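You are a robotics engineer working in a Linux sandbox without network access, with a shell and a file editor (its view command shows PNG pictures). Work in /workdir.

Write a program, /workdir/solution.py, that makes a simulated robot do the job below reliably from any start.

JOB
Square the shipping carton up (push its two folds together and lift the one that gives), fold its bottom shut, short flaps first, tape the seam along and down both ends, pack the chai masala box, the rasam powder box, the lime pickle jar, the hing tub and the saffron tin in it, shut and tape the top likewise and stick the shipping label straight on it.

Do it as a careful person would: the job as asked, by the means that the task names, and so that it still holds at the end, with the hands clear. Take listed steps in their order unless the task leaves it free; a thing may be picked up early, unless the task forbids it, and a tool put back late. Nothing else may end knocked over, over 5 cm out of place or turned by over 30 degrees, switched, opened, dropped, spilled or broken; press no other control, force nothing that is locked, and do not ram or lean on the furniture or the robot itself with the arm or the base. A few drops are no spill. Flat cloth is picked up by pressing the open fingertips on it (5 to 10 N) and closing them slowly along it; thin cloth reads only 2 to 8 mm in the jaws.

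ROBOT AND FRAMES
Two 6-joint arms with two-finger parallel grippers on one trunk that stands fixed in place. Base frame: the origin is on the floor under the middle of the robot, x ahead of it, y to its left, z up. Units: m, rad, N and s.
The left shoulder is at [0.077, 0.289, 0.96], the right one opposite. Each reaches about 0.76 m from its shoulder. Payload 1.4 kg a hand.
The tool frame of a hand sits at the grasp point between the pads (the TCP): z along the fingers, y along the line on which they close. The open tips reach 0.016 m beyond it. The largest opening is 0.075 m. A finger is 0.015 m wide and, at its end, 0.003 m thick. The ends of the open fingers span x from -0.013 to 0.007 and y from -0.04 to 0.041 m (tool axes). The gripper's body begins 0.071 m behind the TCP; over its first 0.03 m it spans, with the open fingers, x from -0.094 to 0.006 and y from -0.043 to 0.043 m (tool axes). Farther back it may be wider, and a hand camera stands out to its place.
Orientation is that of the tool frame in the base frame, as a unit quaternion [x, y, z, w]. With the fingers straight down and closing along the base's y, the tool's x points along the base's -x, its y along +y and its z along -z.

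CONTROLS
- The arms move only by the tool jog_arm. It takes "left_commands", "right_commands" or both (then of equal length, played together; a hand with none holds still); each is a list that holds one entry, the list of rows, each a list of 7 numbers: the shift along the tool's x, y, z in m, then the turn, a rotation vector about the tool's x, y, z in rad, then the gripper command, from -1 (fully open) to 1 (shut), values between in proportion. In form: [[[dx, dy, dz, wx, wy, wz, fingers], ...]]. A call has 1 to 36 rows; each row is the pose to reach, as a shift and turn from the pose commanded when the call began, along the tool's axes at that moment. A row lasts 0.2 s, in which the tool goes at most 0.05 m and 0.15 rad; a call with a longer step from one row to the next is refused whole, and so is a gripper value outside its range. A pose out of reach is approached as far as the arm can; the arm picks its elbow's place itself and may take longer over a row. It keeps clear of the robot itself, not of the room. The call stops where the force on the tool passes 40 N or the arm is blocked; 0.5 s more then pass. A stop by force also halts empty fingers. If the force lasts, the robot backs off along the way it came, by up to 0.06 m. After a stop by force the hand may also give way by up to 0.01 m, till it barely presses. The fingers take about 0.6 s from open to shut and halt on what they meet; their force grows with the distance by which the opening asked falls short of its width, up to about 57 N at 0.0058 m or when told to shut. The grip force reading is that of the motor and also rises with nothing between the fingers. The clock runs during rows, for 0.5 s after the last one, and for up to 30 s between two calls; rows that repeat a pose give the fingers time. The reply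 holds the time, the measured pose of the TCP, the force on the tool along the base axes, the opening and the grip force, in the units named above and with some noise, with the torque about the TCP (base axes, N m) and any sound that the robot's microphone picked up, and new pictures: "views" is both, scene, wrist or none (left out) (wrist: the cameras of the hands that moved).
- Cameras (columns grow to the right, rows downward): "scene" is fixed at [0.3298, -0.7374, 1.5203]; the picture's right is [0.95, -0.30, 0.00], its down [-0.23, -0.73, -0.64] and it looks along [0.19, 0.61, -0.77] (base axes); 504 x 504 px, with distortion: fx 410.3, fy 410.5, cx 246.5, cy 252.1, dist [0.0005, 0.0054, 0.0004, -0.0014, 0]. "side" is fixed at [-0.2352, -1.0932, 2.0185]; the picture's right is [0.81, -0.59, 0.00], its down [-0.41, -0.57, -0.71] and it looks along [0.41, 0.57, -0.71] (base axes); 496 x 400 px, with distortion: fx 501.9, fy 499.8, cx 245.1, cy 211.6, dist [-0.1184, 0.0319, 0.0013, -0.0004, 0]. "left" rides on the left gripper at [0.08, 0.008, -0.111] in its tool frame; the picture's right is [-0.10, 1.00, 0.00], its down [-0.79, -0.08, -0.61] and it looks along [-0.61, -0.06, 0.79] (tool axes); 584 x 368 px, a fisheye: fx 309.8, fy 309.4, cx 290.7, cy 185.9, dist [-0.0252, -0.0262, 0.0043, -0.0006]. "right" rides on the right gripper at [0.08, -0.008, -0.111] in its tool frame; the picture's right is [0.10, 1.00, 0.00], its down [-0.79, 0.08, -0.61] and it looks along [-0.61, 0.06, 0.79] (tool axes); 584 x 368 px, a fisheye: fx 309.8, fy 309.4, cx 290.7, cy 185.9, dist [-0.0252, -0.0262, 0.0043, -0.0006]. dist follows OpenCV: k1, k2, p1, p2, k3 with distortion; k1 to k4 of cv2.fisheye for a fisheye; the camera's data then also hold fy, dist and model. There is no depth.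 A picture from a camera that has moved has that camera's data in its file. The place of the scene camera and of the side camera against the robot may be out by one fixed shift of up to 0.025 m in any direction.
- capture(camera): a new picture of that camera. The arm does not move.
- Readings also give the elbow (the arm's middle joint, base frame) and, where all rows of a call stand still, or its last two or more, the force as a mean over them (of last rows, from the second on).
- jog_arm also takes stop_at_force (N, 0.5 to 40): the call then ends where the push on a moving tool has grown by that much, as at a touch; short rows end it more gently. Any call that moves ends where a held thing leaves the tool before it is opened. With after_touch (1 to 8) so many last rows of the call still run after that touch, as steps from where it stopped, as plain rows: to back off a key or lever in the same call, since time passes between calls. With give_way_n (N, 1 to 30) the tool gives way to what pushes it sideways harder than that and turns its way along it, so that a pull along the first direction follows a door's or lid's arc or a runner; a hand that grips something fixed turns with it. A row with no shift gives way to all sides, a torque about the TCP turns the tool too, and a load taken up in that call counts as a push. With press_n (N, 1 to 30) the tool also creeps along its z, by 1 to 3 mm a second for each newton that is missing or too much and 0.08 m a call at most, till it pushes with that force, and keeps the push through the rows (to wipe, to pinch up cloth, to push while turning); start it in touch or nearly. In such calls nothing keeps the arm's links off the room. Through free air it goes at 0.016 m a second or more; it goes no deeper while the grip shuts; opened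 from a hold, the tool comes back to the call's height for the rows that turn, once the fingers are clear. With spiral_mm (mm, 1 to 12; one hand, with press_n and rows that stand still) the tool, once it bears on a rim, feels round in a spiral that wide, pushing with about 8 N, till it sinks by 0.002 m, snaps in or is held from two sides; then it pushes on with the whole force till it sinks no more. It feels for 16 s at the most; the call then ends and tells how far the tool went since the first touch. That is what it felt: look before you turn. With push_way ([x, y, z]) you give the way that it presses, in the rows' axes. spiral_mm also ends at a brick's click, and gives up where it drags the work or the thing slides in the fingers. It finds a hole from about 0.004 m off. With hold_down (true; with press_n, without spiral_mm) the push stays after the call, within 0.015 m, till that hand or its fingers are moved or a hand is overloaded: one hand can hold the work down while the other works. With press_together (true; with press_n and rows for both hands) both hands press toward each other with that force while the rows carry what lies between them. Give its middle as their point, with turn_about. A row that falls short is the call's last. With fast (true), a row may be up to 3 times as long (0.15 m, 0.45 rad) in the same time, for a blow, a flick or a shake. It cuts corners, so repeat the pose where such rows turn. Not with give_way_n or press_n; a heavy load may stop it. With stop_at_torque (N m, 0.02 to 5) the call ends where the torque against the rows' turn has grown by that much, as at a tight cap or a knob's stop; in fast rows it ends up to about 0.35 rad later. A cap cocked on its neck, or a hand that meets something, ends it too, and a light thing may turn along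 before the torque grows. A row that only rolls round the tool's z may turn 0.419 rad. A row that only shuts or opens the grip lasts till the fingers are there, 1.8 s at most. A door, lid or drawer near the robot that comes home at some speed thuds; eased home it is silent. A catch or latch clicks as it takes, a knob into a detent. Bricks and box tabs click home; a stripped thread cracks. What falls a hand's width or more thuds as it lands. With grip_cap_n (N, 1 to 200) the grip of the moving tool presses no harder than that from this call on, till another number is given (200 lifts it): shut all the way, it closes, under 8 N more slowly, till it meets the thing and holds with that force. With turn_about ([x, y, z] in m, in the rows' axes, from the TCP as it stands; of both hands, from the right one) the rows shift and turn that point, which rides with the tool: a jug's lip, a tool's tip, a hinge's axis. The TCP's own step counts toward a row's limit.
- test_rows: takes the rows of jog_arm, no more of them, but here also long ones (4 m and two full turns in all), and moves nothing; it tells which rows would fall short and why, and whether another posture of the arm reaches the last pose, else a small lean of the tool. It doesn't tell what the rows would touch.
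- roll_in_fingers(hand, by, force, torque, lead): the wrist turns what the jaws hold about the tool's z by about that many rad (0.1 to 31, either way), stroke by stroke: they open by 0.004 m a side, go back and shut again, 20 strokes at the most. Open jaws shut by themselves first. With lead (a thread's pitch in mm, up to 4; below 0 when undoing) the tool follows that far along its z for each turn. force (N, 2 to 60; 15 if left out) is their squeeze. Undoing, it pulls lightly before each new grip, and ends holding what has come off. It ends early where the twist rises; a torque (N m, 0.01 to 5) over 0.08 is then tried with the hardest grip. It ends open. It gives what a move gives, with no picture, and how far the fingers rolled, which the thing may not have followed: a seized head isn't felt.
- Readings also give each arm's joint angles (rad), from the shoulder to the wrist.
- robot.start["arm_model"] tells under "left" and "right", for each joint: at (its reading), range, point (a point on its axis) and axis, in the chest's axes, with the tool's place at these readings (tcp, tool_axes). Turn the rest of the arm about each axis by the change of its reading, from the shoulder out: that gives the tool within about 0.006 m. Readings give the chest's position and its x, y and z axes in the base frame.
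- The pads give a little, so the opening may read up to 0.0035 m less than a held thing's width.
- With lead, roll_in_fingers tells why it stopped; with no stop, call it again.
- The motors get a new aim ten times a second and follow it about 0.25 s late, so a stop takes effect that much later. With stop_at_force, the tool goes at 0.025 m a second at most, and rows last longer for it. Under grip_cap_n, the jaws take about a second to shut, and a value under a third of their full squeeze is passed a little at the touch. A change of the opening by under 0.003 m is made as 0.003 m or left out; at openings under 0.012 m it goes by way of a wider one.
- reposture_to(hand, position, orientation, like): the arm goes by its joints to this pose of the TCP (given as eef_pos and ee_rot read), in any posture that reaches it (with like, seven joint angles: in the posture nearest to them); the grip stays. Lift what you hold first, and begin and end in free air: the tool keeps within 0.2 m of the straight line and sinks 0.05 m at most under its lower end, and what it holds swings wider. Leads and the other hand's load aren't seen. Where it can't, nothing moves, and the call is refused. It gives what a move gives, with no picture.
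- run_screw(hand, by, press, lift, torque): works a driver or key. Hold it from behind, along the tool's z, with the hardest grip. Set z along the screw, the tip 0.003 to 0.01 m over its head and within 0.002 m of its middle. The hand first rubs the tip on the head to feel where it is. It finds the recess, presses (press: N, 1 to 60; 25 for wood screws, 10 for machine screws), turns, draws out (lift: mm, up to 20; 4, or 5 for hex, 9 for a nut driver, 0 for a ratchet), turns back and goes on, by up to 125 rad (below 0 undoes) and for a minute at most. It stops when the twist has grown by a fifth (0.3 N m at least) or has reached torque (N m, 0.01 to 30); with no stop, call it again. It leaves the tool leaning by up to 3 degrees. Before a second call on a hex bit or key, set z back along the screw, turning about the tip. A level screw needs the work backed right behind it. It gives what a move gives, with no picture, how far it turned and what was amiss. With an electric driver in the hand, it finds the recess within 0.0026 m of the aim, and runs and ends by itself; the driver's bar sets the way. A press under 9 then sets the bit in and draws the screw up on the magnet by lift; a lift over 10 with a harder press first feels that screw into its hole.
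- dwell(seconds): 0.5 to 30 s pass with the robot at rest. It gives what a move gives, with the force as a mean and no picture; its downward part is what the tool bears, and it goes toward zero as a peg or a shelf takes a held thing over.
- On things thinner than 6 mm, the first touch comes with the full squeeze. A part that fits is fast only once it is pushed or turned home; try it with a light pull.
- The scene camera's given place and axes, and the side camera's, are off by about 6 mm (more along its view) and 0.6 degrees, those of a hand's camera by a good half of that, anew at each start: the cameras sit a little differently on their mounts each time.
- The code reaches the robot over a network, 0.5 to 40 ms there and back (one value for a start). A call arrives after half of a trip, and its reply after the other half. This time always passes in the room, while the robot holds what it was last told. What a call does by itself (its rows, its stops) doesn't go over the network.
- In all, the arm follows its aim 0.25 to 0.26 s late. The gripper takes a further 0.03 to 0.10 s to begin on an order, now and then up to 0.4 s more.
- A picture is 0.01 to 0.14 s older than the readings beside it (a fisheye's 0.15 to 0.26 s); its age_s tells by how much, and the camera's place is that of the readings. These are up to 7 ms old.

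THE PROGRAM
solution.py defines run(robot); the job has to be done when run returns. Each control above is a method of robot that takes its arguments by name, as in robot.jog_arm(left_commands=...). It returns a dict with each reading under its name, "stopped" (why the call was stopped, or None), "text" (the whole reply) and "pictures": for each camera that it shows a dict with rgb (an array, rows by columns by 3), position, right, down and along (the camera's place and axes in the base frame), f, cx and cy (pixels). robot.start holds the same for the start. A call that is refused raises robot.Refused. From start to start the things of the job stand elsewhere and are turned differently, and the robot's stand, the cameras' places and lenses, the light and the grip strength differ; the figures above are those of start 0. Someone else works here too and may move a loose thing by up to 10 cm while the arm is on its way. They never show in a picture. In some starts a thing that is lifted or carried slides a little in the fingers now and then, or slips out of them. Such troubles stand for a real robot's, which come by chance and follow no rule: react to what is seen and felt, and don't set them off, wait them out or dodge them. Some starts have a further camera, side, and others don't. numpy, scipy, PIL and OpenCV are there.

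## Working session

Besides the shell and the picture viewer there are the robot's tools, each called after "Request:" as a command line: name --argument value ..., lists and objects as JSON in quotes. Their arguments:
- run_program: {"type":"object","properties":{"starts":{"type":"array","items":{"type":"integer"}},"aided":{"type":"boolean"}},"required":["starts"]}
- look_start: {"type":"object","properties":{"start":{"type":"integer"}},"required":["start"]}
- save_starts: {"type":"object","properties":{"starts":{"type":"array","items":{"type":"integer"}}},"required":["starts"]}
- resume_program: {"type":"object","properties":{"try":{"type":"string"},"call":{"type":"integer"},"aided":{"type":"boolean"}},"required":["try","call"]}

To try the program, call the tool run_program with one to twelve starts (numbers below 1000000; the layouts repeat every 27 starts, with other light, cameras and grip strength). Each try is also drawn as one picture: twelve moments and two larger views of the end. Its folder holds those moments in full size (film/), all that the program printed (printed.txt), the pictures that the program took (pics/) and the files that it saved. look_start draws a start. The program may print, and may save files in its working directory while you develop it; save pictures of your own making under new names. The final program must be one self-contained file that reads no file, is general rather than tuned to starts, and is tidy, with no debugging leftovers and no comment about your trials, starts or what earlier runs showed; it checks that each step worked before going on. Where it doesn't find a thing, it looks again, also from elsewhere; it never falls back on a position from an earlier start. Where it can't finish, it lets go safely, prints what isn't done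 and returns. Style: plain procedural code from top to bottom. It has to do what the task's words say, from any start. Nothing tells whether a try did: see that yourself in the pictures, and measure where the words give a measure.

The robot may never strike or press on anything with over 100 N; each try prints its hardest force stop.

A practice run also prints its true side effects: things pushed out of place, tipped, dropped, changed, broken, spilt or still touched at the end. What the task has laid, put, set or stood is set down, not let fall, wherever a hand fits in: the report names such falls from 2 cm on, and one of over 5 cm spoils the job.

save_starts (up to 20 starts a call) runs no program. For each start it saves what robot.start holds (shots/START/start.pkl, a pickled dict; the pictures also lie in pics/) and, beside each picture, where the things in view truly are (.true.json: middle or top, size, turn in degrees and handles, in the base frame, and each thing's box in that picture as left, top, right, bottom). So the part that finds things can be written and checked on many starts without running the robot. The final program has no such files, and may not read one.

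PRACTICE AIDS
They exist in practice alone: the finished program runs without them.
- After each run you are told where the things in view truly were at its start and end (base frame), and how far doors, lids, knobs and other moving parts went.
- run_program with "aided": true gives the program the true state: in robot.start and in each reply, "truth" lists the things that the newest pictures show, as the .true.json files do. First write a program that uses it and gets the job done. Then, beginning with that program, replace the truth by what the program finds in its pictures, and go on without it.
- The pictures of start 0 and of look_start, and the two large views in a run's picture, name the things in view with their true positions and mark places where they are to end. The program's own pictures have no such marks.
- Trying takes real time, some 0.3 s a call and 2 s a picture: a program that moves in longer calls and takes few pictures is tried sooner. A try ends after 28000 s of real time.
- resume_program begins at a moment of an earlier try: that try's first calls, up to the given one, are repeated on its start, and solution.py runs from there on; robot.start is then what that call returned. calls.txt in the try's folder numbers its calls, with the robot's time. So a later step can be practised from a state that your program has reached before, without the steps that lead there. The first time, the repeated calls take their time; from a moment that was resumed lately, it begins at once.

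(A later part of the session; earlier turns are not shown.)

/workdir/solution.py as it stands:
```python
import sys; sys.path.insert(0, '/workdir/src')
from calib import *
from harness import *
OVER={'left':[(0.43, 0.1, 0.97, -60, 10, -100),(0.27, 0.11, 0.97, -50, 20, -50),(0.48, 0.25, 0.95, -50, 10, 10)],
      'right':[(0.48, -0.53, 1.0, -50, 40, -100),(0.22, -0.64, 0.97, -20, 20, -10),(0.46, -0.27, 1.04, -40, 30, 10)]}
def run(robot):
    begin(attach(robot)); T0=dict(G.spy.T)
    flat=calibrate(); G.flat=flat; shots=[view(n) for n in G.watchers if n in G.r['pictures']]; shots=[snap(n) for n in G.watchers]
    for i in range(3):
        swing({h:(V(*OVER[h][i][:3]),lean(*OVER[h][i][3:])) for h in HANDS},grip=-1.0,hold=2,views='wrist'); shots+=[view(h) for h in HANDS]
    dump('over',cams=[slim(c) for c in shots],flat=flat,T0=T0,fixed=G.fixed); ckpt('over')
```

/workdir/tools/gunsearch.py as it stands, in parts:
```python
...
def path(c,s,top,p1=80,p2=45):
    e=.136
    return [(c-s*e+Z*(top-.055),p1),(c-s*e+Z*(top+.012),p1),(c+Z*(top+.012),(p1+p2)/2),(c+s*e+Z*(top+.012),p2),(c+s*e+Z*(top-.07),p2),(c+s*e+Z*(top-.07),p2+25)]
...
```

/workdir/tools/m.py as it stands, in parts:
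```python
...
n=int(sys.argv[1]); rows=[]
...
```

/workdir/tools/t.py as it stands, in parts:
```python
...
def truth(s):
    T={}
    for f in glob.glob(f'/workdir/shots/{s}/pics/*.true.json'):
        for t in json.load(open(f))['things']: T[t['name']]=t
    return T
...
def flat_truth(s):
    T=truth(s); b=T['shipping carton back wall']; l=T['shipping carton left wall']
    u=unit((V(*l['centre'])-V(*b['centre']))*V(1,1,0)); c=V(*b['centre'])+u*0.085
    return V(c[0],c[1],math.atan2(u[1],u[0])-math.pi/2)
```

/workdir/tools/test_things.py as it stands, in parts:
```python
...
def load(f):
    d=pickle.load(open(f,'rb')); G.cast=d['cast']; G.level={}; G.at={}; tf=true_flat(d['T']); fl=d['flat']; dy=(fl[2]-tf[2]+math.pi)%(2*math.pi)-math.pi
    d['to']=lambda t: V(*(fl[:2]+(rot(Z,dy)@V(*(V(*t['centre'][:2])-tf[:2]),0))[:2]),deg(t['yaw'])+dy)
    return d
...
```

```bash
cd /workdir; for r in 020 021 032 050 067; do echo "#### $r"; cat runs/${r}_start5/solution.py; done; cat dev/dbg.py
```

```text
#### 020
import sys; sys.path.insert(0, '/workdir/dev')
from dbg import *
def run(robot):
    restore(robot,'011_start5','cal')
    f=G.flat; A=rot(Z,f[2]); W=lambda x,y,z: V(f[0],f[1],TABLE)+A@V(x,y,z)
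    RL=rot(Y,deg(-12))@lean(-90,15,-90); RR=rot(Y,deg(-5))@lean(90,-8,90); hz=.001
    swing({'left':tip(W(0,.217,.1),RL),'right':tip(W(0,-.22,.1),RR)})
    go({'left':[tip(W(0,.217,.012),RL)],'right':[tip(W(0,-.225,hz+.005),RR)]}); settle('left','right')
    go({'left':[tip(W(0,.208,0),RL)]*3,'right':[tip(W(0,-.215,hz),RR)]*3},step=0.005,push={'left':V(0,0,-5)})
    go({'right':[tip(W(0,-.207,hz),RR)]*3},step=0.005,push={'right':V(0,3,0),'left':V(0,-3,-5)})
    bear({'left':V(0,-8,-6),'right':V(0,8,0)},rows=4)
    go({'right':[tip(W(0,-.207,0.035),RR)]*2},step=0.005)
    bear({'left':V(0,-29,-6),'right':V(0,29,-1)},rows=8,views='scene'); angles('crack')
    bear({'left':V(0,-14,-5),'right':V(0,14,-1)},rows=4,views='scene'); angles('13')
    RR2=lean(80,27,80); RL2=rot(Y,deg(-15))@lean(-90,30,-90)
    def at(t,ph,b,sl=0,sr=0):
        B=V(0,b,.004); u=V(0,math.cos(deg(ph)),math.sin(deg(ph))); a=deg(180-t+ph); w=V(0,math.cos(a),math.sin(a)); n=V(0,w[2],-w[1])
        pl=B+.24*u+sl*w+n*0.007 if sl else B+.243*u-Z*.004
        pr=B+(.17-sr)*w-n*0.007*min(1,t/60)+w*0.003*max(0,1-t/60)
        k=np.clip((t-15)/60,0,1)
        return {'left':tip(W(*pl),between((X,RL),(X,RL2),np.clip((t-45)/40,0,1))[1]),'right':tip(W(*pr),between((X,RR),(X,RR2),k)[1])}
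    def path(L,F,down=0):
        S=[at(*x) for x in L]; d=unit(S[-1]['left'][0]-S[-1]['right'][0])
        go({h:[s[h] for s in S] for h in HANDS},step=0.012,push={'left':-F*d-Z*down,'right':F*d},views='scene')
        tl,tr=[pose(h)[0]+pose(h)[1][:,2]*.016 for h in HANDS]
        angles(f'{L[-1]} AC {np.linalg.norm(tl-tr):.3f} aim {np.linalg.norm(S[-1]["left"][0]+S[-1]["left"][1][:,2]*.016-S[-1]["right"][0]-S[-1]["right"][1][:,2]*.016):.3f}')
    path([(20,0,-.035),(30,0,-.04)],11,5)
    path([(45,0,-.05),(60,0,-.06)],7,4)
    path([(75,0,-.07,0,.01)],4,2)
    ckpt('s75')
    path([(85,5,-.07,0.012,.012),(100,20,-.07,.012,.012)],3)
    path([(110,30,-.07,0.012,.012),(120,40,-.07,.012,.012)],3)
    snap('side')
    path([(100,20,-.07,0.012,.012),(90,0,-.07,.012,.012)],0)
    go({'left':[(aim('left')[0]+V(0,.04,.02),RL2)],'right':[(aim('right')[0]+V(0,-.09,.02),RR2)]},views='scene'); angles('free')
    dwell(10); snap('side'); angles('free')
    ckpt('sq')
#### 021
import sys; sys.path.insert(0, '/workdir/dev')
from dbg import *
def run(robot):
    restore(robot,'020_start5','s75')
    f=G.flat; A=rot(Z,f[2]); W=lambda x,y,z: V(f[0],f[1],TABLE)+A@V(x,y,z)
    RL=rot(Y,deg(-12))@lean(-90,15,-90); RR=rot(Y,deg(-5))@lean(90,-8,90); hz=.001
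    RR2=lean(80,27,80); RL2=rot(Y,deg(-15))@lean(-90,30,-90)
    def at(t,ph,b,sl=0,sr=0):
        B=V(0,b,.004); u=V(0,math.cos(deg(ph)),math.sin(deg(ph))); a=deg(180-t+ph); w=V(0,math.cos(a),math.sin(a)); n=V(0,w[2],-w[1])
        pl=B+.24*u+sl*w+n*0.007 if sl else B+.243*u-Z*.004
        pr=B+(.17-sr)*w-n*0.007*min(1,t/60)+w*0.003*max(0,1-t/60)
        k=np.clip((t-15)/60,0,1)
        return {'left':tip(W(*pl),between((X,RL),(X,RL2),np.clip((t-45)/40,0,1))[1]),'right':tip(W(*pr),between((X,RR),(X,RR2),k)[1])}
    def path(L,F,down=0):
        S=[at(*x) for x in L]; d=unit(S[-1]['left'][0]-S[-1]['right'][0])
        go({h:[s[h] for s in S] for h in HANDS},step=0.012,push={'left':-F*d-Z*down,'right':F*d},views='scene')
        tl,tr=[pose(h)[0]+pose(h)[1][:,2]*.016 for h in HANDS]
        angles(f'{L[-1]} AC {np.linalg.norm(tl-tr):.3f} aim {np.linalg.norm(S[-1]["left"][0]+S[-1]["left"][1][:,2]*.016-S[-1]["right"][0]-S[-1]["right"][1][:,2]*.016):.3f}')
    RL2=rot(Y,deg(-30))@lean(-90,35,-90); RR2=rot(Y,deg(-12))@lean(90,27,90)
    path([(85,5,-.06,0.012,.012),(100,20,-.05,.012,.012)],3)
    path([(110,30,-.04,0.012,.012),(120,38,-.02,.012,.012)],3)
    path([(135,50,0,0.012,.012),(150,62,.02,.012,.012)],3)
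    snap('side'); dwell(3)
    for h in HANDS: report(h)
    path([(135,50,0,0.012,.012),(120,38,-.02,.012,.012),(100,20,-.05,0.012,.012),(90,0,-.06,.012,.012)],0)
    go({'left':[(aim('left')[0]+V(0,.04,.02),RL2)],'right':[(aim('right')[0]+V(0,-.11,.04),RR2)]},views='scene'); angles('free')
    dwell(10); snap('side'); angles('free')
    dwell(30); snap('side'); angles('free')
    ckpt('sq')
#### 032
import sys; sys.path.insert(0, '/workdir/dev')
from folding import *
def tube():
    snap('side'); T=things(); snap('scene'); T.update(things())
    l,r=(V(*T[f'shipping carton {n} wall']['centre']) for n in HANDS); c=(l+r)/2+Z*.051
    return c, math.atan2((l-r)[1],(l-r)[0])-math.pi/2
def run(robot):
    restore(robot,'021_start5','sq'); world5()
    G.blocks['carton']=block((.476,-.126,.825),deg(2),(.272,.3,.17))
    travel({'left': (V(0.3, 0.2, 1.05), lean(-20, 35))})
    raise_by_flap('right',V(.609,-.147,.745),deg(2),.183,.16,V(.365,-.2,.74),0,55,45,32,-10,-90)
    c,psi=tube(); print(c,psi); ckpt('stand')
    G.blocks['carton']=block(c-Z*.051,psi,(.17,.31,.272))
    sp=lambda ph,d,o:{'left':long_pose('left',c,psi,-1,ph,52,-15,d,-o),'right':long_pose('right',c,psi,1,ph,50,-20,d,-o)}
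    travel(sp(0,.12,.028),grip=1.0)
    both([sp(0,.06,.028)],step=.015); settle(*HANDS)
    both([sp(0,.06,.005),sp(-15,.06,.005),sp(-35,.06,.005)],step=.012,views='scene'); angles('spread')
    for h in HANDS: report(h)
    both([sp(0,.06,.025),sp(0,.12,.025)],step=.015,views='scene'); angles('free')
    c,psi=tube(); print(c,psi); ckpt('spread')
#### 050
import sys; sys.path.insert(0, '/workdir/dev')
from folding import *
def run(robot):
    restore(robot,'049_start5','shut'); world5()
    dwell(.5)
    for h in HANDS: resync(h)
    c,psi=V(.4488,-.1338,.927),.0698; set_tube(c,psi,0,left=90,right=90,far=90,near=90)
    pr=lambda z,F=0: press_pose('left',c,psi,.085,0,z,-Z*F,a=54)
    do({'left':[pr(.008,4),pr(.004,8),pr(.002,10),pr(.002,12)]},'hold')
    h='right'
    o=(V(.488,-.522,.769),rot(Z,deg(10))); g=grasp(-.05,15,0)
    travel({h:on(o,g,Z*.1)},grip=-0.3)
    go({h:[on(o,g,Z*.04)]}); settle(h); go({h:[on(o,g)]},step=.015); settle(h)
    fingers(h,1.0); report(h,'grip')
    carry_gun(h,g)
    go({h:[on(o,g,Z*.02)]*2},step=.01)
    o=(V(.52,-.56,.769),rot(Z,deg(40)))
    go({h:[on(o,g,Z*.02)]*2},step=.02,turn=.08); report(h,'turned')
    go({h:[on(o,g,Z*.004)]},step=.01); unload(h); go({h:[on(o,g)]*2}); fingers(h,-.3)
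    go({h:[on(o,g,Z*.08)]},views='scene'); gunrep('put')
    t=things()['red tape gun']; o=(V(*t['centre'])+V(.001,.004,0),rot(Z,deg(t['yaw'])))
    G.blocks['gun']=block(o[0],deg(t['yaw']),(.307,.125,.058))
    g=grasp(-.052,30,1)
    travel({h:on(o,g,Z*.1)}); print(G.q[h])
    go({h:[on(o,g,Z*.04)]}); settle(h); go({h:[on(o,g)]},step=.015); settle(h)
    fingers(h,1.0); report(h,'grip'); G.blocks.pop('gun')
    carry_gun(h,g); G.g=g
    go({h:[on(o,g,Z*.05)]*2},step=.01,views='scene'); report(h,'lift'); gunrep('lift')
    A=rot(Z,psi); s=A@Y
    travel({h:on(gun(c+A@V(0,-.17,-.05),s,85),g)},pace=.08,views='both'); report(h,'up'); gunrep('up'); angles('up')
    print(gun(c+A@V(0,-.17,-.05),s,85))
    G.box=(c,psi)
    ckpt('gun')
#### 067
import sys; sys.path.insert(0, '/workdir/dev')
from taping import *
def centre():
    T={}
    for n in ('side','scene'): snap(n); T.update(things())
    l,r=(V(*T[f'shipping carton {n} wall']['centre']) for n in HANDS); c=(l+r)/2; psi=math.atan(-(l-r)[0]/(l-r)[1]); print(c,psi)
    return c,psi
def run(robot):
    restore(robot,'062_start5','down'); c,psi=G.box; set_tube(c,psi,0,left=90,right=90,far=90,near=90)
    A=rot(Z,psi); P=c-Z*.051+A@V(-.012,0,-.036); F=10
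    at=lambda p,A,th,gap=0.0,F=0: {h:clamp_pose(h,p,A,th,gap,F,1.0) for h in HANDS}
    def run(S,tag,**kw):
        go({h:[s[h] for s in S] for h in HANDS},views='scene',**kw); angles(tag)
        for h in HANDS: report(h)
    travel(at(P,A,0,.03),grip=1.0); settle(*HANDS)
    run([at(P,A,0,.004),at(P,A,0,.004,2),at(P,A,0,.004,F/2),at(P,A,0,.004,F),at(P,A,0,.004,F)],'clamped',step=.008)
    A=np.eye(3); Q=lambda x,z: V(x,-.13,TABLE+z)
    run([at(Q(.43,.14),A,0,.004,F)],'up',step=.008)
    run([at(Q(.43,.175),A,0,.004,F)]*6,'lifted',step=.008)
    run([at(Q(.43,.175),A,45,.004,F)]*3,'45',step=.008)
    run([at(Q(.43,.175),A,85,.004,F)]*3,'85',step=.008)
    run([at(Q(.43,.13),A,85,.004,F),at(Q(.45,.11),A,85,.004,F),at(Q(.45,.085),A,85,.004,F)],'down',step=.008)
    run([at(Q(.45,.085),A,85,.004,F/2),at(Q(.45,.085),A,85,.004),at(Q(.45,.1),A,85,.035)],'free',step=.008)
    G.box=centre(); ckpt('up')
from calib import *
import pickle, os, glob
def report(h, tag=''):
    p, R = pose(h); a=aim(h)
    print(f'[{G.n} {G.r.get("t",0):.0f}s]', tag, h[0], 'p', p.round(3), 'err', ((p - a[0]) * 1000).round(0), 'rot', np.degrees(rotvec(R @ a[1].T)).round(1),
          'F', G.r[h + '_force'], 'w', G.r[h + '_width'], G.r[h + '_grasp_force'])
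def things():
    t=G.r.get('truth') or []
    if isinstance(t,dict): t=t.get('things',t)
    return {x['name']:x for x in t}
def angles(tag='',names=('shipping carton',)):
    T=things()
    print(f'[{G.n} {G.r.get("t",0):.0f}s]',tag, ' '.join(f"{n[16:].replace(' flap','').replace('bottom','B').replace('top','T')}={t['now']:.0f}" for n,t in sorted(T.items()) if 'now' in t),
          *[f"{n[-6:]}:{t.get('centre')} yaw {t.get('yaw')} tilt {t.get('tilt')}" for n,t in T.items() if n in names])
def ckpt(name):
    d={k:v for k,v in G.__dict__.items() if k not in('robot',)}
    pickle.dump(d,open(f'ck_{name}.pkl','wb')); print('== ckpt',name,'call',G.n)
def restore(robot,run,name):
    d=pickle.load(open(glob.glob(f'/workdir/runs/{run}/ck_{name}.pkl')[0],'rb'))
    G.push={h:np.zeros(3) for h in HANDS}; G.point={h:Z*.016 for h in HANDS}; G.held={h:np.zeros((0,4)) for h in HANDS}; G.blocks={}; G.__dict__.update(d); G.robot=robot
    if int(run[:3])<36: G.bias={h:np.zeros(6) for h in HANDS}
    G.blocks['stand']=block((0,0,.68),0,(.32,.9,.41)); G.blocks['mast']=block((-.02,0,1.2),0,(.1,.1,.7))
    if robot and 'left_eef_pos' not in G.r: dwell(0.5)
def peek(h, target, campos, up=12, zmin=0.775):
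    """tool pose with the camera at campos and the target a little above the picture's middle"""
    best=None
    for r in range(0,360,10):
        d=unit(np.asarray(target)-campos); C=frame(d,Y if abs(d[1])<.9 else X)@rot(Z,deg(r))@rot(X,-deg(up))
        R=C@G.mount[h][1].T; p=campos-R@G.mount[h][0]
        q,m=solve(h,p,R)
        low=min((p+R@V(*c))[2]-rr for c,rr in (((0,0,.016),.005),((-.044,0,-.095),.05),((.083,0,-.118),.022),((-.044,0,-.166),.045)))
        s=min(m,0.3)-0.05*np.abs(q-G.q[h]).max()
        if low>zmin and m>.03 and (best is None or s>best[0]): best=(s,p,R)
    if best is None: print('no peek',campos)
    return best and best[1:]
def world5():
    B=G.blocks
    B['table']=block((.6,-.2,.70),0,(.66,1.25,.08)); B['wall']=block((.5,.48,1),0,(2,.1,2)); B['stand']=block((0,0,.83),0,(.26,.9,.1))
    B['poster']=block((.8,-.3,.9),0,(.2,.42,.32)); B['feeder']=block((.62,.14,.778),0,(.14,.12,.076)); B['gun']=block((.487,-.526,.769),deg(10),(.307,.125,.058))
    for n,c,s in (('chai',(.479,.19),(.06,.06,.075)),('rasam',(.322,.137),(.06,.04,.075)),('jar',(.588,.282),(.052,.052,.07)),('hing',(.658,.027),(.04,.04,.062)),('saf',(.469,.352),(.046,.046,.036))):
        B[n]=block((*c,TABLE+s[2]/2),0,s)
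```

```bash
cd /workdir; for r in 038 039 049 056 064 070 071 073 074 075 076; do echo "#### $r"; cat runs/${r}_start5/solution.py | grep -v '^import sys'; done
```

```text
#### 038
from folding import *
def run(robot):
    restore(robot,'036_start5','stand'); h='right'
    ang={'far':-5}
    for name,e0,pitch in (('right',0,28),('left',15,30)):
        c,psi,sk=tube(); print(c,psi,sk); set_tube(c,psi,sk,**ang)
        at=lambda ph,ex,k,**kw: pinch_pose(name,c,psi,sk*k,ph,ex,pitch,**kw)
        def run(L,tag,**kw): go({h:L},step=.01,turn=.08,views='scene',**kw); angles(tag); report(h)
        travel({h:at(0,e0,1,d=.115)},grip=-1.0)
        run([at(0,e0,1,d=.055,g=-1),at(0,e0,1,d=.055,g=0),at(0,e0/2,1,d=.055,g=.7),at(0,0,1,d=.055),at(0,0,1,d=.055),at(0,0,1,d=.055,down=3)],'pinch')
        run([at(5,10,.8,d=.055,down=5),at(20,14,.4,d=.055,down=6)],'20')
        run([at(35,14,0,d=.055,down=6),at(45,14,0,d=.055,down=6)],'45')
        run([at(25,0,0,d=.055,down=1),at(22,0,0,d=.055,g=0),at(22,0,0,d=.125,g=0)],'free')
        ang[name]=22
    c,psi,sk=tube(); print(c,psi,sk); set_tube(c,psi,sk,**ang); angles('end')
    ckpt('crease')
#### 039
from folding import *
def run(robot):
    restore(robot,'038_start5','crease')
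    c=V(.4815,-.173,.927); psi=0
    at=lambda ph,M=.2,**k:{h:short_push(h,c,psi,ph,M,a=42,pitch=-22,**k) for h in HANDS}
    def run(L,tag,**kw):
        both(L,step=.01,views='scene',**kw); angles(tag)
        for h in HANDS: report(h)
    travel(at(25,0,out=.04),grip=1.0)
    run([at(25,0),at(35,.1),at(45,.15),at(60)],'60')
    run([at(75),at(90)],'90')
    run([at(75,.05),at(60,0),at(45,0,out=.01)],'free')
    run([at(60,0),at(90),at(105),at(120)],'120')
    run([at(105,.1),at(90,0),at(70,0,out=.01)],'free')
    run([at(90,0),at(105,.1),at(120),at(135,d=.06)],'135')
    run([at(105,.0),at(90,0),at(80,0,out=.02)],'free')
    dwell(20); snap('side'); angles('free')
    ckpt('short')
#### 049
from folding import *
def run(robot):
    restore(robot,'044_start5','short'); world5()
    close_long(); print(tube()); ckpt('shut')
#### 056
from taping import *
def run(robot):
    restore(robot,'050_start5','gun'); carry_gun('right',G.g,.3); S=Seam(*G.box)
    tack(S)
    pr=lambda z,F=0: press_pose('left',S.c,S.psi,.085,0,z,-Z*F,a=54)
    do({'left':[pr(.003,6),pr(.004),pr(.03)]},'left off')
    if things()['shipping carton front bottom flap']['now']<85: return
    ckpt('tack')
    S=turn_box(S,(.44,-.13),deg(50)); G.box=(S.c,S.psi); ckpt('turned')
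    strip(S); ckpt('taped')
#### 064
from taping import *
def run(robot):
    restore(robot,'063_start5','top'); S=Seam(*G.box); S.pad=Seam(*G.box0).pad; at=S.roller; W=9;N=12
    def both(R,L,tag,**kw):
        go({'right':R,'left':L},step=.008,turn=.08,**kw); print(f'[{G.n}]',tag,(S.where()*1000).round(0),G.r['right_force'])
    roll(S,[at(.114,.014,42,1,10)],'edge')
    roll(S,[at(.114,.014,42,0,4),at(.116,.02,40),at(.145,.018,40,v=-.004),at(.145,-.02,40,v=-.008)],'over',views='scene'); gunerr()
    for k in (.1,.4,.7,1):
        both([at(.134,-.02,40,-W*k,v=-.008)],[S.pad(0,N,W*k*.35)],'on wall 2')
    gunerr()
    roll(S,[at(.134,-.065,40,-W,1,v=-.008)],'down',views='scene'); angles()
    both([at(.134,-.062,40,-W/2),at(.136,-.062,40),at(.145,-.062,40)],[S.pad(0,N,W*.17),S.pad(0,N)],'ease')
    roll(S,[at(.16,-.05,50),at(.16,.09,70)],'off',.015,views='scene')
    go({'left':[S.pad(0,N/2),S.pad(),S.pad(.04)]},step=.02); G.point['left']=Z*.016; travel({'left':(V(.42,.2,1.0),lean(-30,45))},grip=-1.0)
    roll(S,[at(0,.06,70),at(-.15,.03,70)],'back',.02,views='scene')
    travel({'left':peek('left',S.c+S.A@V(0,.12,-.02),S.c+S.A@V(.03,.3,.12))}); snap('left')
#### 070
from packing import *
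def run(robot):
    restore(robot,'067_start5','up'); c,psi=G.box; c=c+Z*.051
    if robot: anchor('left'); anchor('right')
    for n in ('chai','rasam','jar','hing','saf'): G.blocks.pop(n)
    set_tube(c,psi)
    where={'chai masala box':((.479,.19),-68),'rasam powder box':((.322,.137),82),'lime pickle jar':((.588,.282),0),'hing tub':((.658,.027),0),'saffron tin':((.469,.352),0)}
    for n,(p,y) in where.items(): set_good(n,p,deg(y))
    plan=[('hing tub',.03,-.088,-80,45),('saffron tin',-.027,-.086,-95,45),('lime pickle jar',0,-.033,-72,30),('chai masala box',.03,.078,-100,8),('rasam powder box',-.03,.078,-80,8)]
    if robot: travel({'right':(V(.33,-.42,1.0),lean(-10,25))})
    for n,v,u,hd,t in plan:
        p,y=where[n]; y=deg(y); L=picks(n,p,y,(t-5,t,t+5,t+10))
        if not GOODS[n][3]: L=[e for e in L if e[3]<.04] or L
        print(n,np.round(L[:3],3)); _,phd,pt,w,_,_=L[0]
        if robot: pick(n,p,y,phd,pt,w)
        else: G.blocks.pop(n); G.held['left']=good_balls(n,lean(phd,pt),y)
        way=entry(n,c,psi,v,u,hd,int(np.clip(pt,t-5,t+2))); print([np.round(rate('left',[e],('table',),w+.012),3).tolist() for e in way])
        if robot: put(n,way,w); angles(n,(n,'shipping carton'))
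        unload('left'); set_good(n,way[-1][0],y+deg(hd-phd)+psi,TABLE+.008)
    if robot: travel({'left':(V(.35,.2,1.0),lean(-20,25))},views='scene'); fingers('left',-1,grip_cap_n=200); G.box=(c,psi); ckpt('packed')
if __name__=='__main__': run(None)
#### 071
from packing import *
def fold_top():
    c,psi,sk=tube(); print(c,psi,sk); set_tube(c,psi,0)
    def at(ph,M=.2,**k):
        s={h:short_push(h,c,psi,ph,M,a=42,pitch=-22,**k) for h in HANDS}
        p,R,g,F=s['right']; s['right']=(*tip(p+R[:,2]*.016,rot(Z,psi)@rot(Y,-deg(4))@lean(90,42,180)),g,F); return s
    L=[at(0,0),at(5,.15),at(15,.25),at(30,.25),at(45,.2),at(60),at(75),at(90),at(100),at(80,.05),at(60,0),at(45,0,out=.02)]
    for h in HANDS: print(h,[np.round(rate(h,[s[h]],first=22),2).tolist() for s in [at(0,0,out=.04)]+L])
    travel(at(0,0,out=.04),grip=1.0)
    do(sw(L[:4]),'30'); do(sw(L[4:]),'free')
def run(robot):
    restore(robot,'070_start5','packed')
    for n in GOODS: G.blocks.pop(n)
    fold_top(); ckpt('tshort')
    close_long(); ckpt('tshut')
#### 073
from packing import *
def run(robot):
    restore(robot,'071_start5','tshut'); h='right'
    c,psi,_=tube(); S=Seam(c,psi); at=S.roller; set_tube(c,psi,0,left=90,right=90,far=90,near=90)
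    o=(V(.53,-.56,.769),rot(Z,deg(39))); g=grasp(-.052,30,1); G.o=o
    travel({h:on(o,g,Z*.1)},grip=-.3,views='both')
    go({h:[on(o,g,Z*.04)]}); settle(h); snap('right'); go({h:[on(o,g)]},step=.015); settle(h)
    fingers(h,1.0); report(h,'grip'); G.blocks.pop('gun')
    carry_gun(h,g,.36); G.g=g
    go({h:[on(o,g,Z*.05)]*2},step=.01,views='both'); gunerr('lift')
    travel({h:at(-.17,.03,85)},pace=.08); settle(h); snap('scene'); gunerr('up')
    go({h:[at(-.10,.04,85)]},step=.02); settle(h); snap('scene'); gunerr('hover')
    roll(S,[at(-.10,.014,85),at(-.10,.014,85,0,5),at(-.10,.014,85,0,10),at(-.10,.014,85,0,10),at(-.01,.014,85,2,10)],'tack',views='scene'); gunerr()
    roll(S,[at(-.01,.014,85,0,4),at(-.01,.02,85),at(-.02,.06,85),at(-.1,.09,85),at(-.17,.06,85)],'off',.02,views='scene'); gunerr()
    pr=lambda z,F=0: press_pose('left',c,psi,.085,0,z,-Z*F,a=54)
    do({'left':[pr(.002,5),pr(.004),pr(.06)]},'left off')
    G.box=(c,psi); ckpt('ttack')
    tgt=c+S.A@V(0,-.17,.06)
    travel({'left':peek('left',tgt,c+S.A@V(0,.05,.13))}); settle('left'); snap('left'); gunerr('left')
    S=turn_box(S,(.44,-.11),deg(56)); G.box=(S.c,S.psi); gunerr(); ckpt('tturned')
#### 074
from packing import *
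def run(robot):
    restore(robot,'073_start5','tturned'); snap('right'); c,psi,_=tube(); print(c,psi); S=Seam(c,psi); gunfix(); carry_gun('right',G.g,.36); W=9;N=12
    at=S.roller; set_tube(S.c,S.psi,0,left=90,right=90,far=90,near=90)
    go({'left':[S.stop(.03),S.stop(.04,0,.05)],'right':[at(-.155,-.06,85)]*2},step=.015); 
    travel({'left':S.pad(.03)},grip=-1.0); settle('left','right'); G.point['left']=V(0,-.0375,.016)
    go({'left':[S.pad(.002),S.pad(0,N/2),S.pad(0,N),S.pad(0,N)]},step=.01); report('left'); pad=S.pad
    c,psi,_=tube(); S=Seam(c,psi); at=S.roller; S.pad=pad; print(c,psi)
    def both(R,L,tag,**kw):
        go({'right':R,'left':L},step=.008,turn=.08,**kw); print(f'[{G.n}]',tag,(S.where()*1000).round(0),G.r['right_force'])
    both([at(-.138,-.06,85),at(-.134,-.06,85,1)]+[at(-.134,-.06,85,W*k) for k in (.4,.7,1,1)],[S.pad(0,N)]*2+[S.pad(0,N,-W*k*.35) for k in (.4,.7,1,1)],'on wall')
    roll(S,[at(-.134,-.018,82,W,-1)],'wall')
    both([at(-.134,-.016,82,W/2),at(-.136,-.012,80),at(-.14,-.008,80)],[S.pad(0,N,-W*.17),S.pad(0,N)],'ease')
    roll(S,[at(-.138,.024,74),at(-.095,.024,74),at(-.095,.014,74,0,5),at(-.095,.014,74,0,10),at(-.07,.014,72,1,10),at(0,.014,65,1,10)],'corner')
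    roll(S,[at(.05,.014,55,1,10),at(.114,.014,42,1,10)],'top',views='scene'); gunerr()
    roll(S,[at(.114,.014,42,0,4),at(.116,.02,40),at(.145,.018,40,v=-.004),at(.145,-.02,40,v=-.008)],'over',views='both'); gunerr()
    both([at(.134,-.02,40,-W*k,v=-.008) for k in (.1,.4,.7,1,1)],[S.pad(0,N,W*k*.35) for k in (.1,.4,.7,1,1)],'on wall 2')
    roll(S,[at(.134,-.065,40,-W,1,v=-.008)],'down',views='scene'); angles()
    both([at(.134,-.062,40,-W/2),at(.136,-.062,40),at(.145,-.062,40)],[S.pad(0,N,W*.17),S.pad(0,N)],'ease')
    roll(S,[at(.16,-.05,50),at(.16,.09,70)],'off',.015)
    go({'left':[S.pad(0,N/2),S.pad(),S.pad(.04)]},step=.02); G.point['left']=Z*.016; travel({'left':(V(.42,.2,1.0),lean(-30,45))},grip=-1.0)
    roll(S,[at(0,.06,70),at(-.15,.05,70)],'back',.02,views='scene')
    gun_down(G.o); travel({'right':(V(.33,-.55,.95),lean(-40,25))})
    L=V(.603,.14,.815)
    for cp in (V(.45,.14,.88),V(.52,.14,.95),V(.54,.28,.84)):
        e=peek('left',L,cp)
        if e: travel({'left':e}); snap('left')
    travel({'left':(V(.42,.2,1.0),lean(-30,45))}); G.box=tube()[:2]; print(things().get('shipping label')); ckpt('ttaped')
#### 075
from packing import *
def lab(tag):
    T=things(); t=T.get('shipping label'); print('  ',tag,t and {k:t[k] for k in t if k not in('name','box')},[ (n,T[n]['centre']) for n in T if 'feeder' in n or ('label' in n and n!='shipping label')])
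def run(robot):
    restore(robot,'074_start5','ttaped'); c,psi=G.box; A=rot(Z,psi); h='left'; set_tube(c,psi,0,left=90,right=90,far=90,near=90)
    L=V(.603,.14,.815); P=L-X*.037; R=lean(0,78,90)
    travel({h:tip(P-X*.05+Z*.004,R)},grip=.35); settle(h); snap('left')
    go({h:[tip(P,R)]},step=.008); settle(h); snap('left'); lab('at')
    fingers(h,1.0,views='both'); report(h,'pinch'); lab('pinch'); ckpt('pinched')
    go({h:[tip(P-X*.02+Z*.012,R)]},step=.005,views='both'); report(h,'up1'); lab('up1')
    go({h:[tip(P-X*.06+Z*.04,R)]},step=.008,views='both'); report(h,'up2'); lab('up2')
    go({h:[tip(P-X*.1+Z*.09,R)]},step=.015,views='both'); report(h,'up3'); lab('up3'); snap('side')
    R=lean(math.degrees(psi)-90,76,90); Q=c+A@V(0,.06,.05)
    travel({h:tip(Q,R)},views='both'); report(h,'over'); lab('over'); snap('side'); ckpt('lover')
#### 076
from packing import *
def lab(tag):
    T=things(); t=T.get('shipping label')
    if t: c,psi=G.box; print('  ',tag,(rot(Z,psi).T@(V(*t['centre'])-c)*1000).round(0),'yaw',round(t['yaw']-math.degrees(psi)+180,1),'tilt',t['tilt'],t['foot_top_z'],T.get('shipping carton',{}).get('centre'))
def run(robot):
    restore(robot,'075_start5','lover'); c,psi=G.box; A=rot(Z,psi); h='left'; hd=math.degrees(psi)
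    v=.042
    at=lambda u,z,t=72,g=1.0: tip(c+A@V(v,u,z),lean(hd-90,t,90),g)
    pr=lambda u,z,F=0,dv=0: (*tip(c+A@V(v+dv,u,z),lean(hd-10,25,-80)),1.0,-Z*F)
    print(rate('right',[pr(-.04,.002),pr(.045,.002)],first=22))
    def step(W,tag,s=.008,views='both'): go(W,step=s,views=views); lab(tag); [report(k) for k in W]
    step({h:[at(.05,.09,76),at(.02,.085,76)]},'hover',.015); settle(h)
    step({h:[at(.02,.055,76)]},'touch')
    step({h:[at(.028,.04,76),at(.035,.022,74)]},'mid')
    step({h:[at(.037,.01)]},'flat')
    travel({'right':pr(-.04,.05)},grip=1.0); settle('right')
    step({'right':[pr(-.04,.002),pr(-.04,.002,8),pr(-.04,.002,8)]},'press'); ckpt('lpress')
    step({h:[at(.037,.012,g=.75)]*3},'open')
    step({h:[at(.055,.014,g=.75)]},'back1',.005)
    step({h:[at(.08,.018,g=.75)]},'back2',.005)
    step({h:[at(.14,.04,g=.75)]},'back3',.015)
    step({'right':[pr(-.04,.002,6),pr(.0,.002,6)]},'wipe',views='scene')
    step({'right':[pr(.047,.002,6)]},'wipe',views='scene')
    step({'right':[pr(.047,.002),pr(.047,.06)]},'off',views='scene'); ckpt('label')
```

View /workdir/start0/pics/000_scene.png

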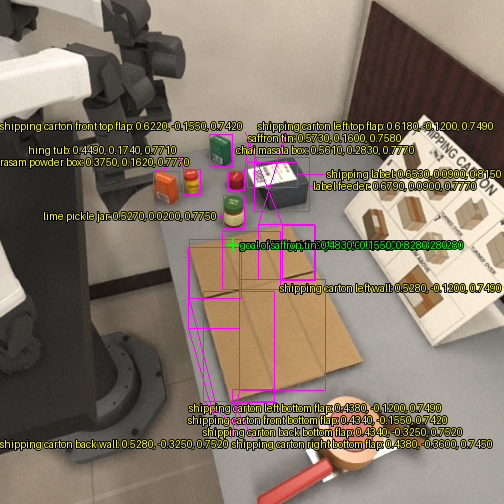

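```bash
cd /workdir; cat tools/t.py tools/m.py tools/test_things.py; python3 - <<'E'
import json,glob
for s in range(27):
    T={}
    for f in sorted(glob.glob(f'shots/{s}/pics/*.true.json')):
        d=json.load(open(f)); d=d.get('things',d) if isinstance(d,dict) else d
        for x in d: T[x['name']]=x
    if s==0: print(list(T)); print(T['shipping carton'])
    def f(n): 
        t=T.get(n)
        return f"{n[:4]}({t['centre'][0]:.2f},{t['centre'][1]:.2f},{t.get('yaw',0):.0f})" if t else n[:4]+'?'
    print(s,*[f(n) for n in ('shipping carton','red tape gun','shipping label','chai masala box','rasam powder box','lime pickle jar','hing tub','saffron tin')])
E
```

```text
import sys; sys.path.insert(0,'/workdir/dev')
from geo import *
import pickle,json,glob
def truth(s):
    T={}
    for f in glob.glob(f'/workdir/shots/{s}/pics/*.true.json'):
        for t in json.load(open(f))['things']: T[t['name']]=t
    return T
def start(s): return pickle.load(open(f'/workdir/shots/{s}/start.pkl','rb'))
def loadcam(f):
    f=f.replace('.png','')
    d=json.load(open(f+'.json')); d['rgb']=cv2.imread(f+'.png')[...,::-1].copy(); return cam_of(d)
def big(cam,s=2): return cv2.resize(cam['rgb'][...,::-1],None,fx=s,fy=s,interpolation=cv2.INTER_CUBIC)
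def line(im,cam,a,b,col=(0,255,0),s=2,n=12):
    P=np.linspace(a,b,n); px=(project(cam,P)+0.5)*s-0.5
    cv2.polylines(im,[np.round(px*8).astype(np.int32)],False,col,1,cv2.LINE_AA,3)
def poly(im,cam,P,col=(0,255,0),s=2):
    for i in range(len(P)): line(im,cam,P[i],P[(i+1)%len(P)],col,s)
def grid(ims,cols):
    h=max(i.shape[0] for i in ims); w=max(i.shape[1] for i in ims)
    M=np.zeros(((len(ims)+cols-1)//cols*h,cols*w,3),np.uint8)
    for k,i in enumerate(ims): M[k//cols*h:k//cols*h+i.shape[0],k%cols*w:k%cols*w+i.shape[1]]=i
    return M
def flat_truth(s):
    T=truth(s); b=T['shipping carton back wall']; l=T['shipping carton left wall']
    u=unit((V(*l['centre'])-V(*b['centre']))*V(1,1,0)); c=V(*b['centre'])+u*0.085
    return V(c[0],c[1],math.atan2(u[1],u[0])-math.pi/2)
#!/usr/bin/env python
# m.py cols spec... ; spec = glob[:x0,y0,x1,y1][:scale]  (last run, or RUN)
import sys,glob,os,cv2,numpy as np
d=sorted(glob.glob('/workdir/runs/'+os.environ.get('RUN','')+'*'))[-1]
if os.path.exists('/workdir/v/a.png'): os.remove('/workdir/v/a.png')
ims=[]
for s in sys.argv[2:]:
    g,*o=s.split(':'); sc=1; box=None
    for e in o:
        if ',' in e: box=list(map(int,e.split(',')))
        else: sc=float(e)
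    for f in sorted(glob.glob(g if g[0]=='/' else f'{d}/pics/{g}.png')):
        im=cv2.imread(f)
        if box: im=im[box[1]:box[3],box[0]:box[2]]
        im=cv2.resize(im,None,fx=sc,fy=sc,interpolation=cv2.INTER_CUBIC if sc>1 else cv2.INTER_AREA)
        cv2.putText(im,os.path.basename(f)[:-4],(2,12),0,.4,(0,255,255),1); ims.append(im)
n=int(sys.argv[1]); rows=[]
for i in range(0,len(ims),n):
    H=max(m.shape[0] for m in ims[i:i+n]); rows.append(np.hstack([np.pad(m,((0,H-m.shape[0]),(0,0),(0,0))) for m in ims[i:i+n]]))
W=max(r.shape[1] for r in rows); a=np.vstack([np.pad(r,((0,0),(0,W-r.shape[1]),(0,0))) for r in rows])
cv2.imwrite('/workdir/v/a.png',a); print(len(ims),a.shape)
import sys; sys.path.insert(0,'/workdir/src'); sys.path.insert(0,'/workdir/tools')
from things import *
import pickle,glob,time
import importlib.util
def grid(ims,cols):
    h=max(i.shape[0] for i in ims); w=max(i.shape[1] for i in ims)
    M=np.zeros(((len(ims)+cols-1)//cols*h,cols*w,3),np.uint8)
    for k,i in enumerate(ims): M[k//cols*h:k//cols*h+i.shape[0],k%cols*w:k%cols*w+i.shape[1]]=i
    return M
def true_flat(T):
    b=T['shipping carton back wall']; l=T['shipping carton left wall']
    u=unit((V(*l['centre'])-V(*b['centre']))*V(1,1,0)); c=V(*b['centre'])+u*0.085
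    return V(c[0],c[1],math.atan2(u[1],u[0])-math.pi/2)
def load(f):
    d=pickle.load(open(f,'rb')); G.cast=d['cast']; G.level={}; G.at={}; tf=true_flat(d['T']); fl=d['flat']; dy=(fl[2]-tf[2]+math.pi)%(2*math.pi)-math.pi
    d['to']=lambda t: V(*(fl[:2]+(rot(Z,dy)@V(*(V(*t['centre'][:2])-tf[:2]),0))[:2]),deg(t['yaw'])+dy)
    return d
if __name__=='__main__':
  ims=[]; Q=[]; G.say=lambda *a: Q.append(a)
  for f in sorted(glob.glob(f'/workdir/runs/{sys.argv[1]}*/d_over.pkl')):
    d=load(f); T=d['T']; cams=[c for c in d['cams'] if c['name']!='side' or len(sys.argv)>2]; t0=time.time(); out=[]
    def err(x,n,per,off=0):
        q=f'{Q[-1][-2]:.2f}/{Q[-1][-1]:.2f}'
        if x is None: return 'NONE '+q
        e=x-d['to'](T[n]); return f'{e[0]*1e3:.0f},{e[1]*1e3:.0f}'+(f',{(math.degrees(e[2])-off+per/2)%per-per/2:.0f}' if per else '')+' '+q
    G.at['leaflet']=find_leaflet(cams); G.at['gun']=find_gun(cams); out.append(err(G.at['gun'],'red tape gun',360))
    for n in GOODS:
        x=find_good(cams,n); out.append(err(x,n,0 if GOODS[n][3] else 180))
        if x is not None: G.at[n]=x
    out.append(err(find_label(cams),'shipping label',360,90))
    lf=find_leaflet(cams); e0=find_edge(cams,0,.22,.40,(-.72,.32)); e1=find_edge(cams,1,.52,.3,(.36,.8)); e2=find_edge(cams,1,-.95,-.65,(.36,.8))
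    print(f.split('/')[3][9:],' | '.join(out),'|',lf.round(3),'%.3f %.3f %.3f'%(e0,e1,e2),'%.1fs'%(time.time()-t0))
    continue
    P=ground(.15,1.0,-.95,.55,TABLE,.0035)[::-1,::-1]; im=[]
    for c in d['cams'][0:1]+d['cams'][3:6]:
        px=project(c,P).astype(np.float32); a=cv2.remap(c['rgb'][...,::-1].copy(),px[...,0],px[...,1],cv2.INTER_LINEAR).astype(float); a[a.max(2)<45]=np.nan; im.append(a)
    im=np.nan_to_num(np.nanmean(im,0)).astype(np.uint8); to=lambda p:(int((.55-p[1])/.0035),int((1-p[0])/.0035))
    im[to((e0,0))[1],::3]=(0,255,0); im[::3,to((0,e1))[0]]=(0,255,0); im[::3,to((0,e2))[0]]=(0,255,0); cv2.line(im,to(placed(lf,V(0,-.21,0))),to(placed(lf,V(0,.21,0))),(0,0,255)); ims.append(im)
  if ims: cv2.imwrite('/workdir/v/a.png',grid(ims,4))
['chai masala box', 'shipping carton inside', 'rasam powder box', 'lime pickle jar', 'hing tub', 'saffron tin', 'shipping label', 'shipping carton left bottom flap', 'shipping carton front bottom flap', 'shipping carton left wall', 'shipping carton back bottom flap', 'shipping carton right bottom flap', 'label feeder', 'shipping carton left top flap', 'shipping carton back wall', 'shipping carton front top flap']Traceback (most recent call last):
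  File "<stdin>", line 7, in <module>
KeyError: 'shipping carton'
```

```bash
cd /workdir; python3 - <<'E'
import sys; sys.path.insert(0,'tools')
from t import *
for s in range(27):
    T=truth(s)
    def f(n): 
        t=T.get(n)
        return f"{n[:4]}({t['centre'][0]:.2f},{t['centre'][1]:.2f}"+(f",{t.get('yaw',0):.0f})" if n[:4] not in('lime','hing','saff') else ')') if t else n[:4]+'?'
    fl=flat_truth(s)
    print(s,f'flat({fl[0]:.2f},{fl[1]:.2f},{(math.degrees(fl[2])+180)%360-180:.0f})',*[f(n) for n in ('red tape gun','shipping label','chai masala box','rasam powder box','lime pickle jar','hing tub','saffron tin')])
E
cat runs/079_start0/printed.txt | tail -30 | cut -c1-250; cat runs/079_start0/calls.txt | head -30 | cut -c1-150
```

```text
0 flat(0.53,-0.24,0) red ? ship(0.65,0.09,-90) chai(0.56,0.28,122) rasa(0.38,0.16,132) lime(0.53,0.02) hing(0.45,0.17) saff(0.57,0.16)
1 flat(0.54,-0.26,-2) red ? ship(0.60,0.05,-99) chai(0.36,-0.05,-123) rasa(0.43,0.23,178) lime(0.51,0.03) hing(0.43,0.07) saff(0.46,0.15)
2 flat(0.52,-0.20,4) red ? ship(0.69,0.11,-65) chai(0.43,0.08,36) rasa(0.42,0.26,152) lime(0.55,0.10) hing(0.41,0.17) saff(0.60,0.26)
3 flat(0.44,-0.26,-9) red ? ship(0.57,0.09,-110) chai(0.33,0.05,88) rasa(0.36,0.28,25) lime(0.36,0.15) hing(0.52,0.26) saff(0.45,0.04)
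4 flat(0.49,-0.17,-13) red ? ship(0.59,0.22,-65) chai(0.36,0.27,100) rasa(0.45,0.15,36) lime(0.37,0.03) hing(0.32,0.18) saff(0.50,0.40)
5 flat(0.48,-0.19,0) red ? ship(0.60,0.14,-90) chai(0.48,0.19,-68) rasa(0.33,0.11,81) lime(0.59,0.28) hing(0.66,0.03) saff(0.47,0.35)
6 flat(0.50,-0.22,19) red ? ship(0.68,0.14,-88) chai(0.54,0.25,15) rasa(0.42,0.09,5) lime(0.72,-0.01) hing(0.40,0.21) saff(0.64,0.26)
7 flat(0.44,-0.29,-2) red ? ship(0.63,0.04,-64) chai(0.36,0.02,-180) rasa(0.56,0.20,-45) lime(0.42,0.09) hing(0.39,0.25) saff(0.40,0.17)
8 flat(0.45,-0.20,21) red ? ship(0.58,0.16,-117) chai(0.42,0.13,86) rasa(0.32,0.21,87) lime(0.40,0.35) hing(0.45,0.23) saff(0.49,0.33)
9 flat(0.46,-0.29,9) red ? ship(0.62,0.09,-62) chai(0.41,0.18,-118) rasa(0.48,0.27,103) lime(0.45,0.01) hing(0.44,0.09) saff(0.37,0.25)
10 flat(0.45,-0.27,-8) red ? ship(0.53,0.06,-78) chai(0.31,-0.04,-100) rasa(0.37,0.30,147) lime(0.37,0.05) hing(0.34,0.14) saff(0.60,0.19)
11 flat(0.44,-0.25,-13) red ? ship(0.57,0.05,-69) chai(0.30,0.03,-31) rasa(0.47,0.04,90) lime(0.43,0.17) hing(0.31,0.13) saff(0.63,0.20)
12 flat(0.51,-0.08,85) red ? ship(0.66,0.14,-75) chai(0.40,0.29,-160) rasa(0.49,0.31,-160) lime(0.43,0.17) hing(0.34,0.12) saff(0.60,0.32)
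13 flat(0.54,-0.13,100) red ? ship(0.64,0.15,-82) chai(0.43,0.31,125) rasa(0.52,0.06,114) lime(0.40,0.07) hing(0.42,0.39) saff(0.57,0.36)
14 flat(0.53,-0.21,21) red ? ship(0.69,0.14,-110) chai(0.51,0.14,-131) rasa(0.49,0.22,-45) lime(0.41,0.30) hing(0.59,0.34) saff(0.52,0.30)
15 flat(0.51,-0.19,-6) red ? ship(0.71,0.06,-83) chai(0.48,0.18,168) rasa(0.47,0.10,-120) lime(0.40,0.28) hing(0.58,0.13) saff(0.63,0.29)
16 flat(0.39,-0.22,-4) red ? ship(0.55,0.09,-90) chai(0.55,0.21,-155) rasa(0.29,0.25,90) lime(0.27,0.07) hing(0.36,0.19) saff(0.41,0.12)
17 flat(0.48,-0.24,23) red ? ship(0.66,0.09,-110) chai(0.36,0.12,-73) rasa(0.53,0.30,135) lime(0.37,0.04) hing(0.45,0.10) saff(0.48,0.19)
18 flat(0.53,-0.24,0) red ? ship(0.65,0.09,-90) chai(0.39,0.25,151) rasa(0.39,0.02,162) lime(0.47,0.00) hing(0.58,0.17) saff(0.40,0.17)
19 flat(0.49,-0.21,5) red ? ship(0.70,0.08,-54) chai(0.45,0.14,-50) rasa(0.45,0.27,-67) lime(0.43,0.05) hing(0.60,0.08) saff(0.55,0.23)
20 flat(0.47,-0.23,9) red ? ship(0.57,0.15,-79) chai(0.29,0.21,-78) rasa(0.42,0.07,136) lime(0.46,0.16) hing(0.30,0.11) saff(0.66,0.02)
21 flat(0.49,-0.22,-0) red ? ship(0.65,0.14,-93) chai(0.42,0.24,-142) rasa(0.53,0.17,91) lime(0.46,0.07) hing(0.35,0.08) saff(0.57,0.36)
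22 flat(0.51,-0.23,-24) red ? ship(0.67,0.10,-112) chai(0.41,0.26,-69) rasa(0.39,0.11,-106) lime(0.47,0.08) hing(0.51,0.16) saff(0.59,0.26)
23 flat(0.52,-0.23,-32) red ? ship(0.63,0.05,-91) chai(0.46,0.25,171) rasa(0.43,0.15,-118) lime(0.43,0.05) hing(0.51,0.14) saff(0.36,-0.07)
24 flat(0.40,-0.23,-1) red ? ship(0.49,0.17,-86) chai(0.34,0.24,-9) rasa(0.54,0.35,63) lime(0.35,0.32) hing(0.51,0.02) saff(0.38,0.10)
25 flat(0.52,-0.26,11) red ? ship(0.70,-0.02,-71) chai(0.46,0.05,-129) rasa(0.40,0.17,175) lime(0.51,0.19) hing(0.54,0.02) saff(0.44,0.28)
26 flat(0.54,-0.23,14) red ? ship(0.68,0.09,-109) chai(0.43,0.14,140) rasa(0.56,0.30,-79) lime(0.48,0.30) hing(0.52,0.03) saff(0.63,0.29)
1 0.1 s capture
2 3.4 s jog_arm
3 7.0 s jog_arm
4 12.2 s jog_arm
5 16.2 s jog_arm
6 19.2 s jog_arm
7 21.9 s jog_arm
8 26.9 s jog_arm
9 31.7 s jog_arm
10 34.3 s jog_arm
11 39.3 s jog_arm
12 39.3 s capture
13 39.4 s capture
14 39.5 s capture
15 39.6 s capture
16 43.1 s jog_arm
17 46.9 s jog_arm
18 51.5 s jog_arm
```

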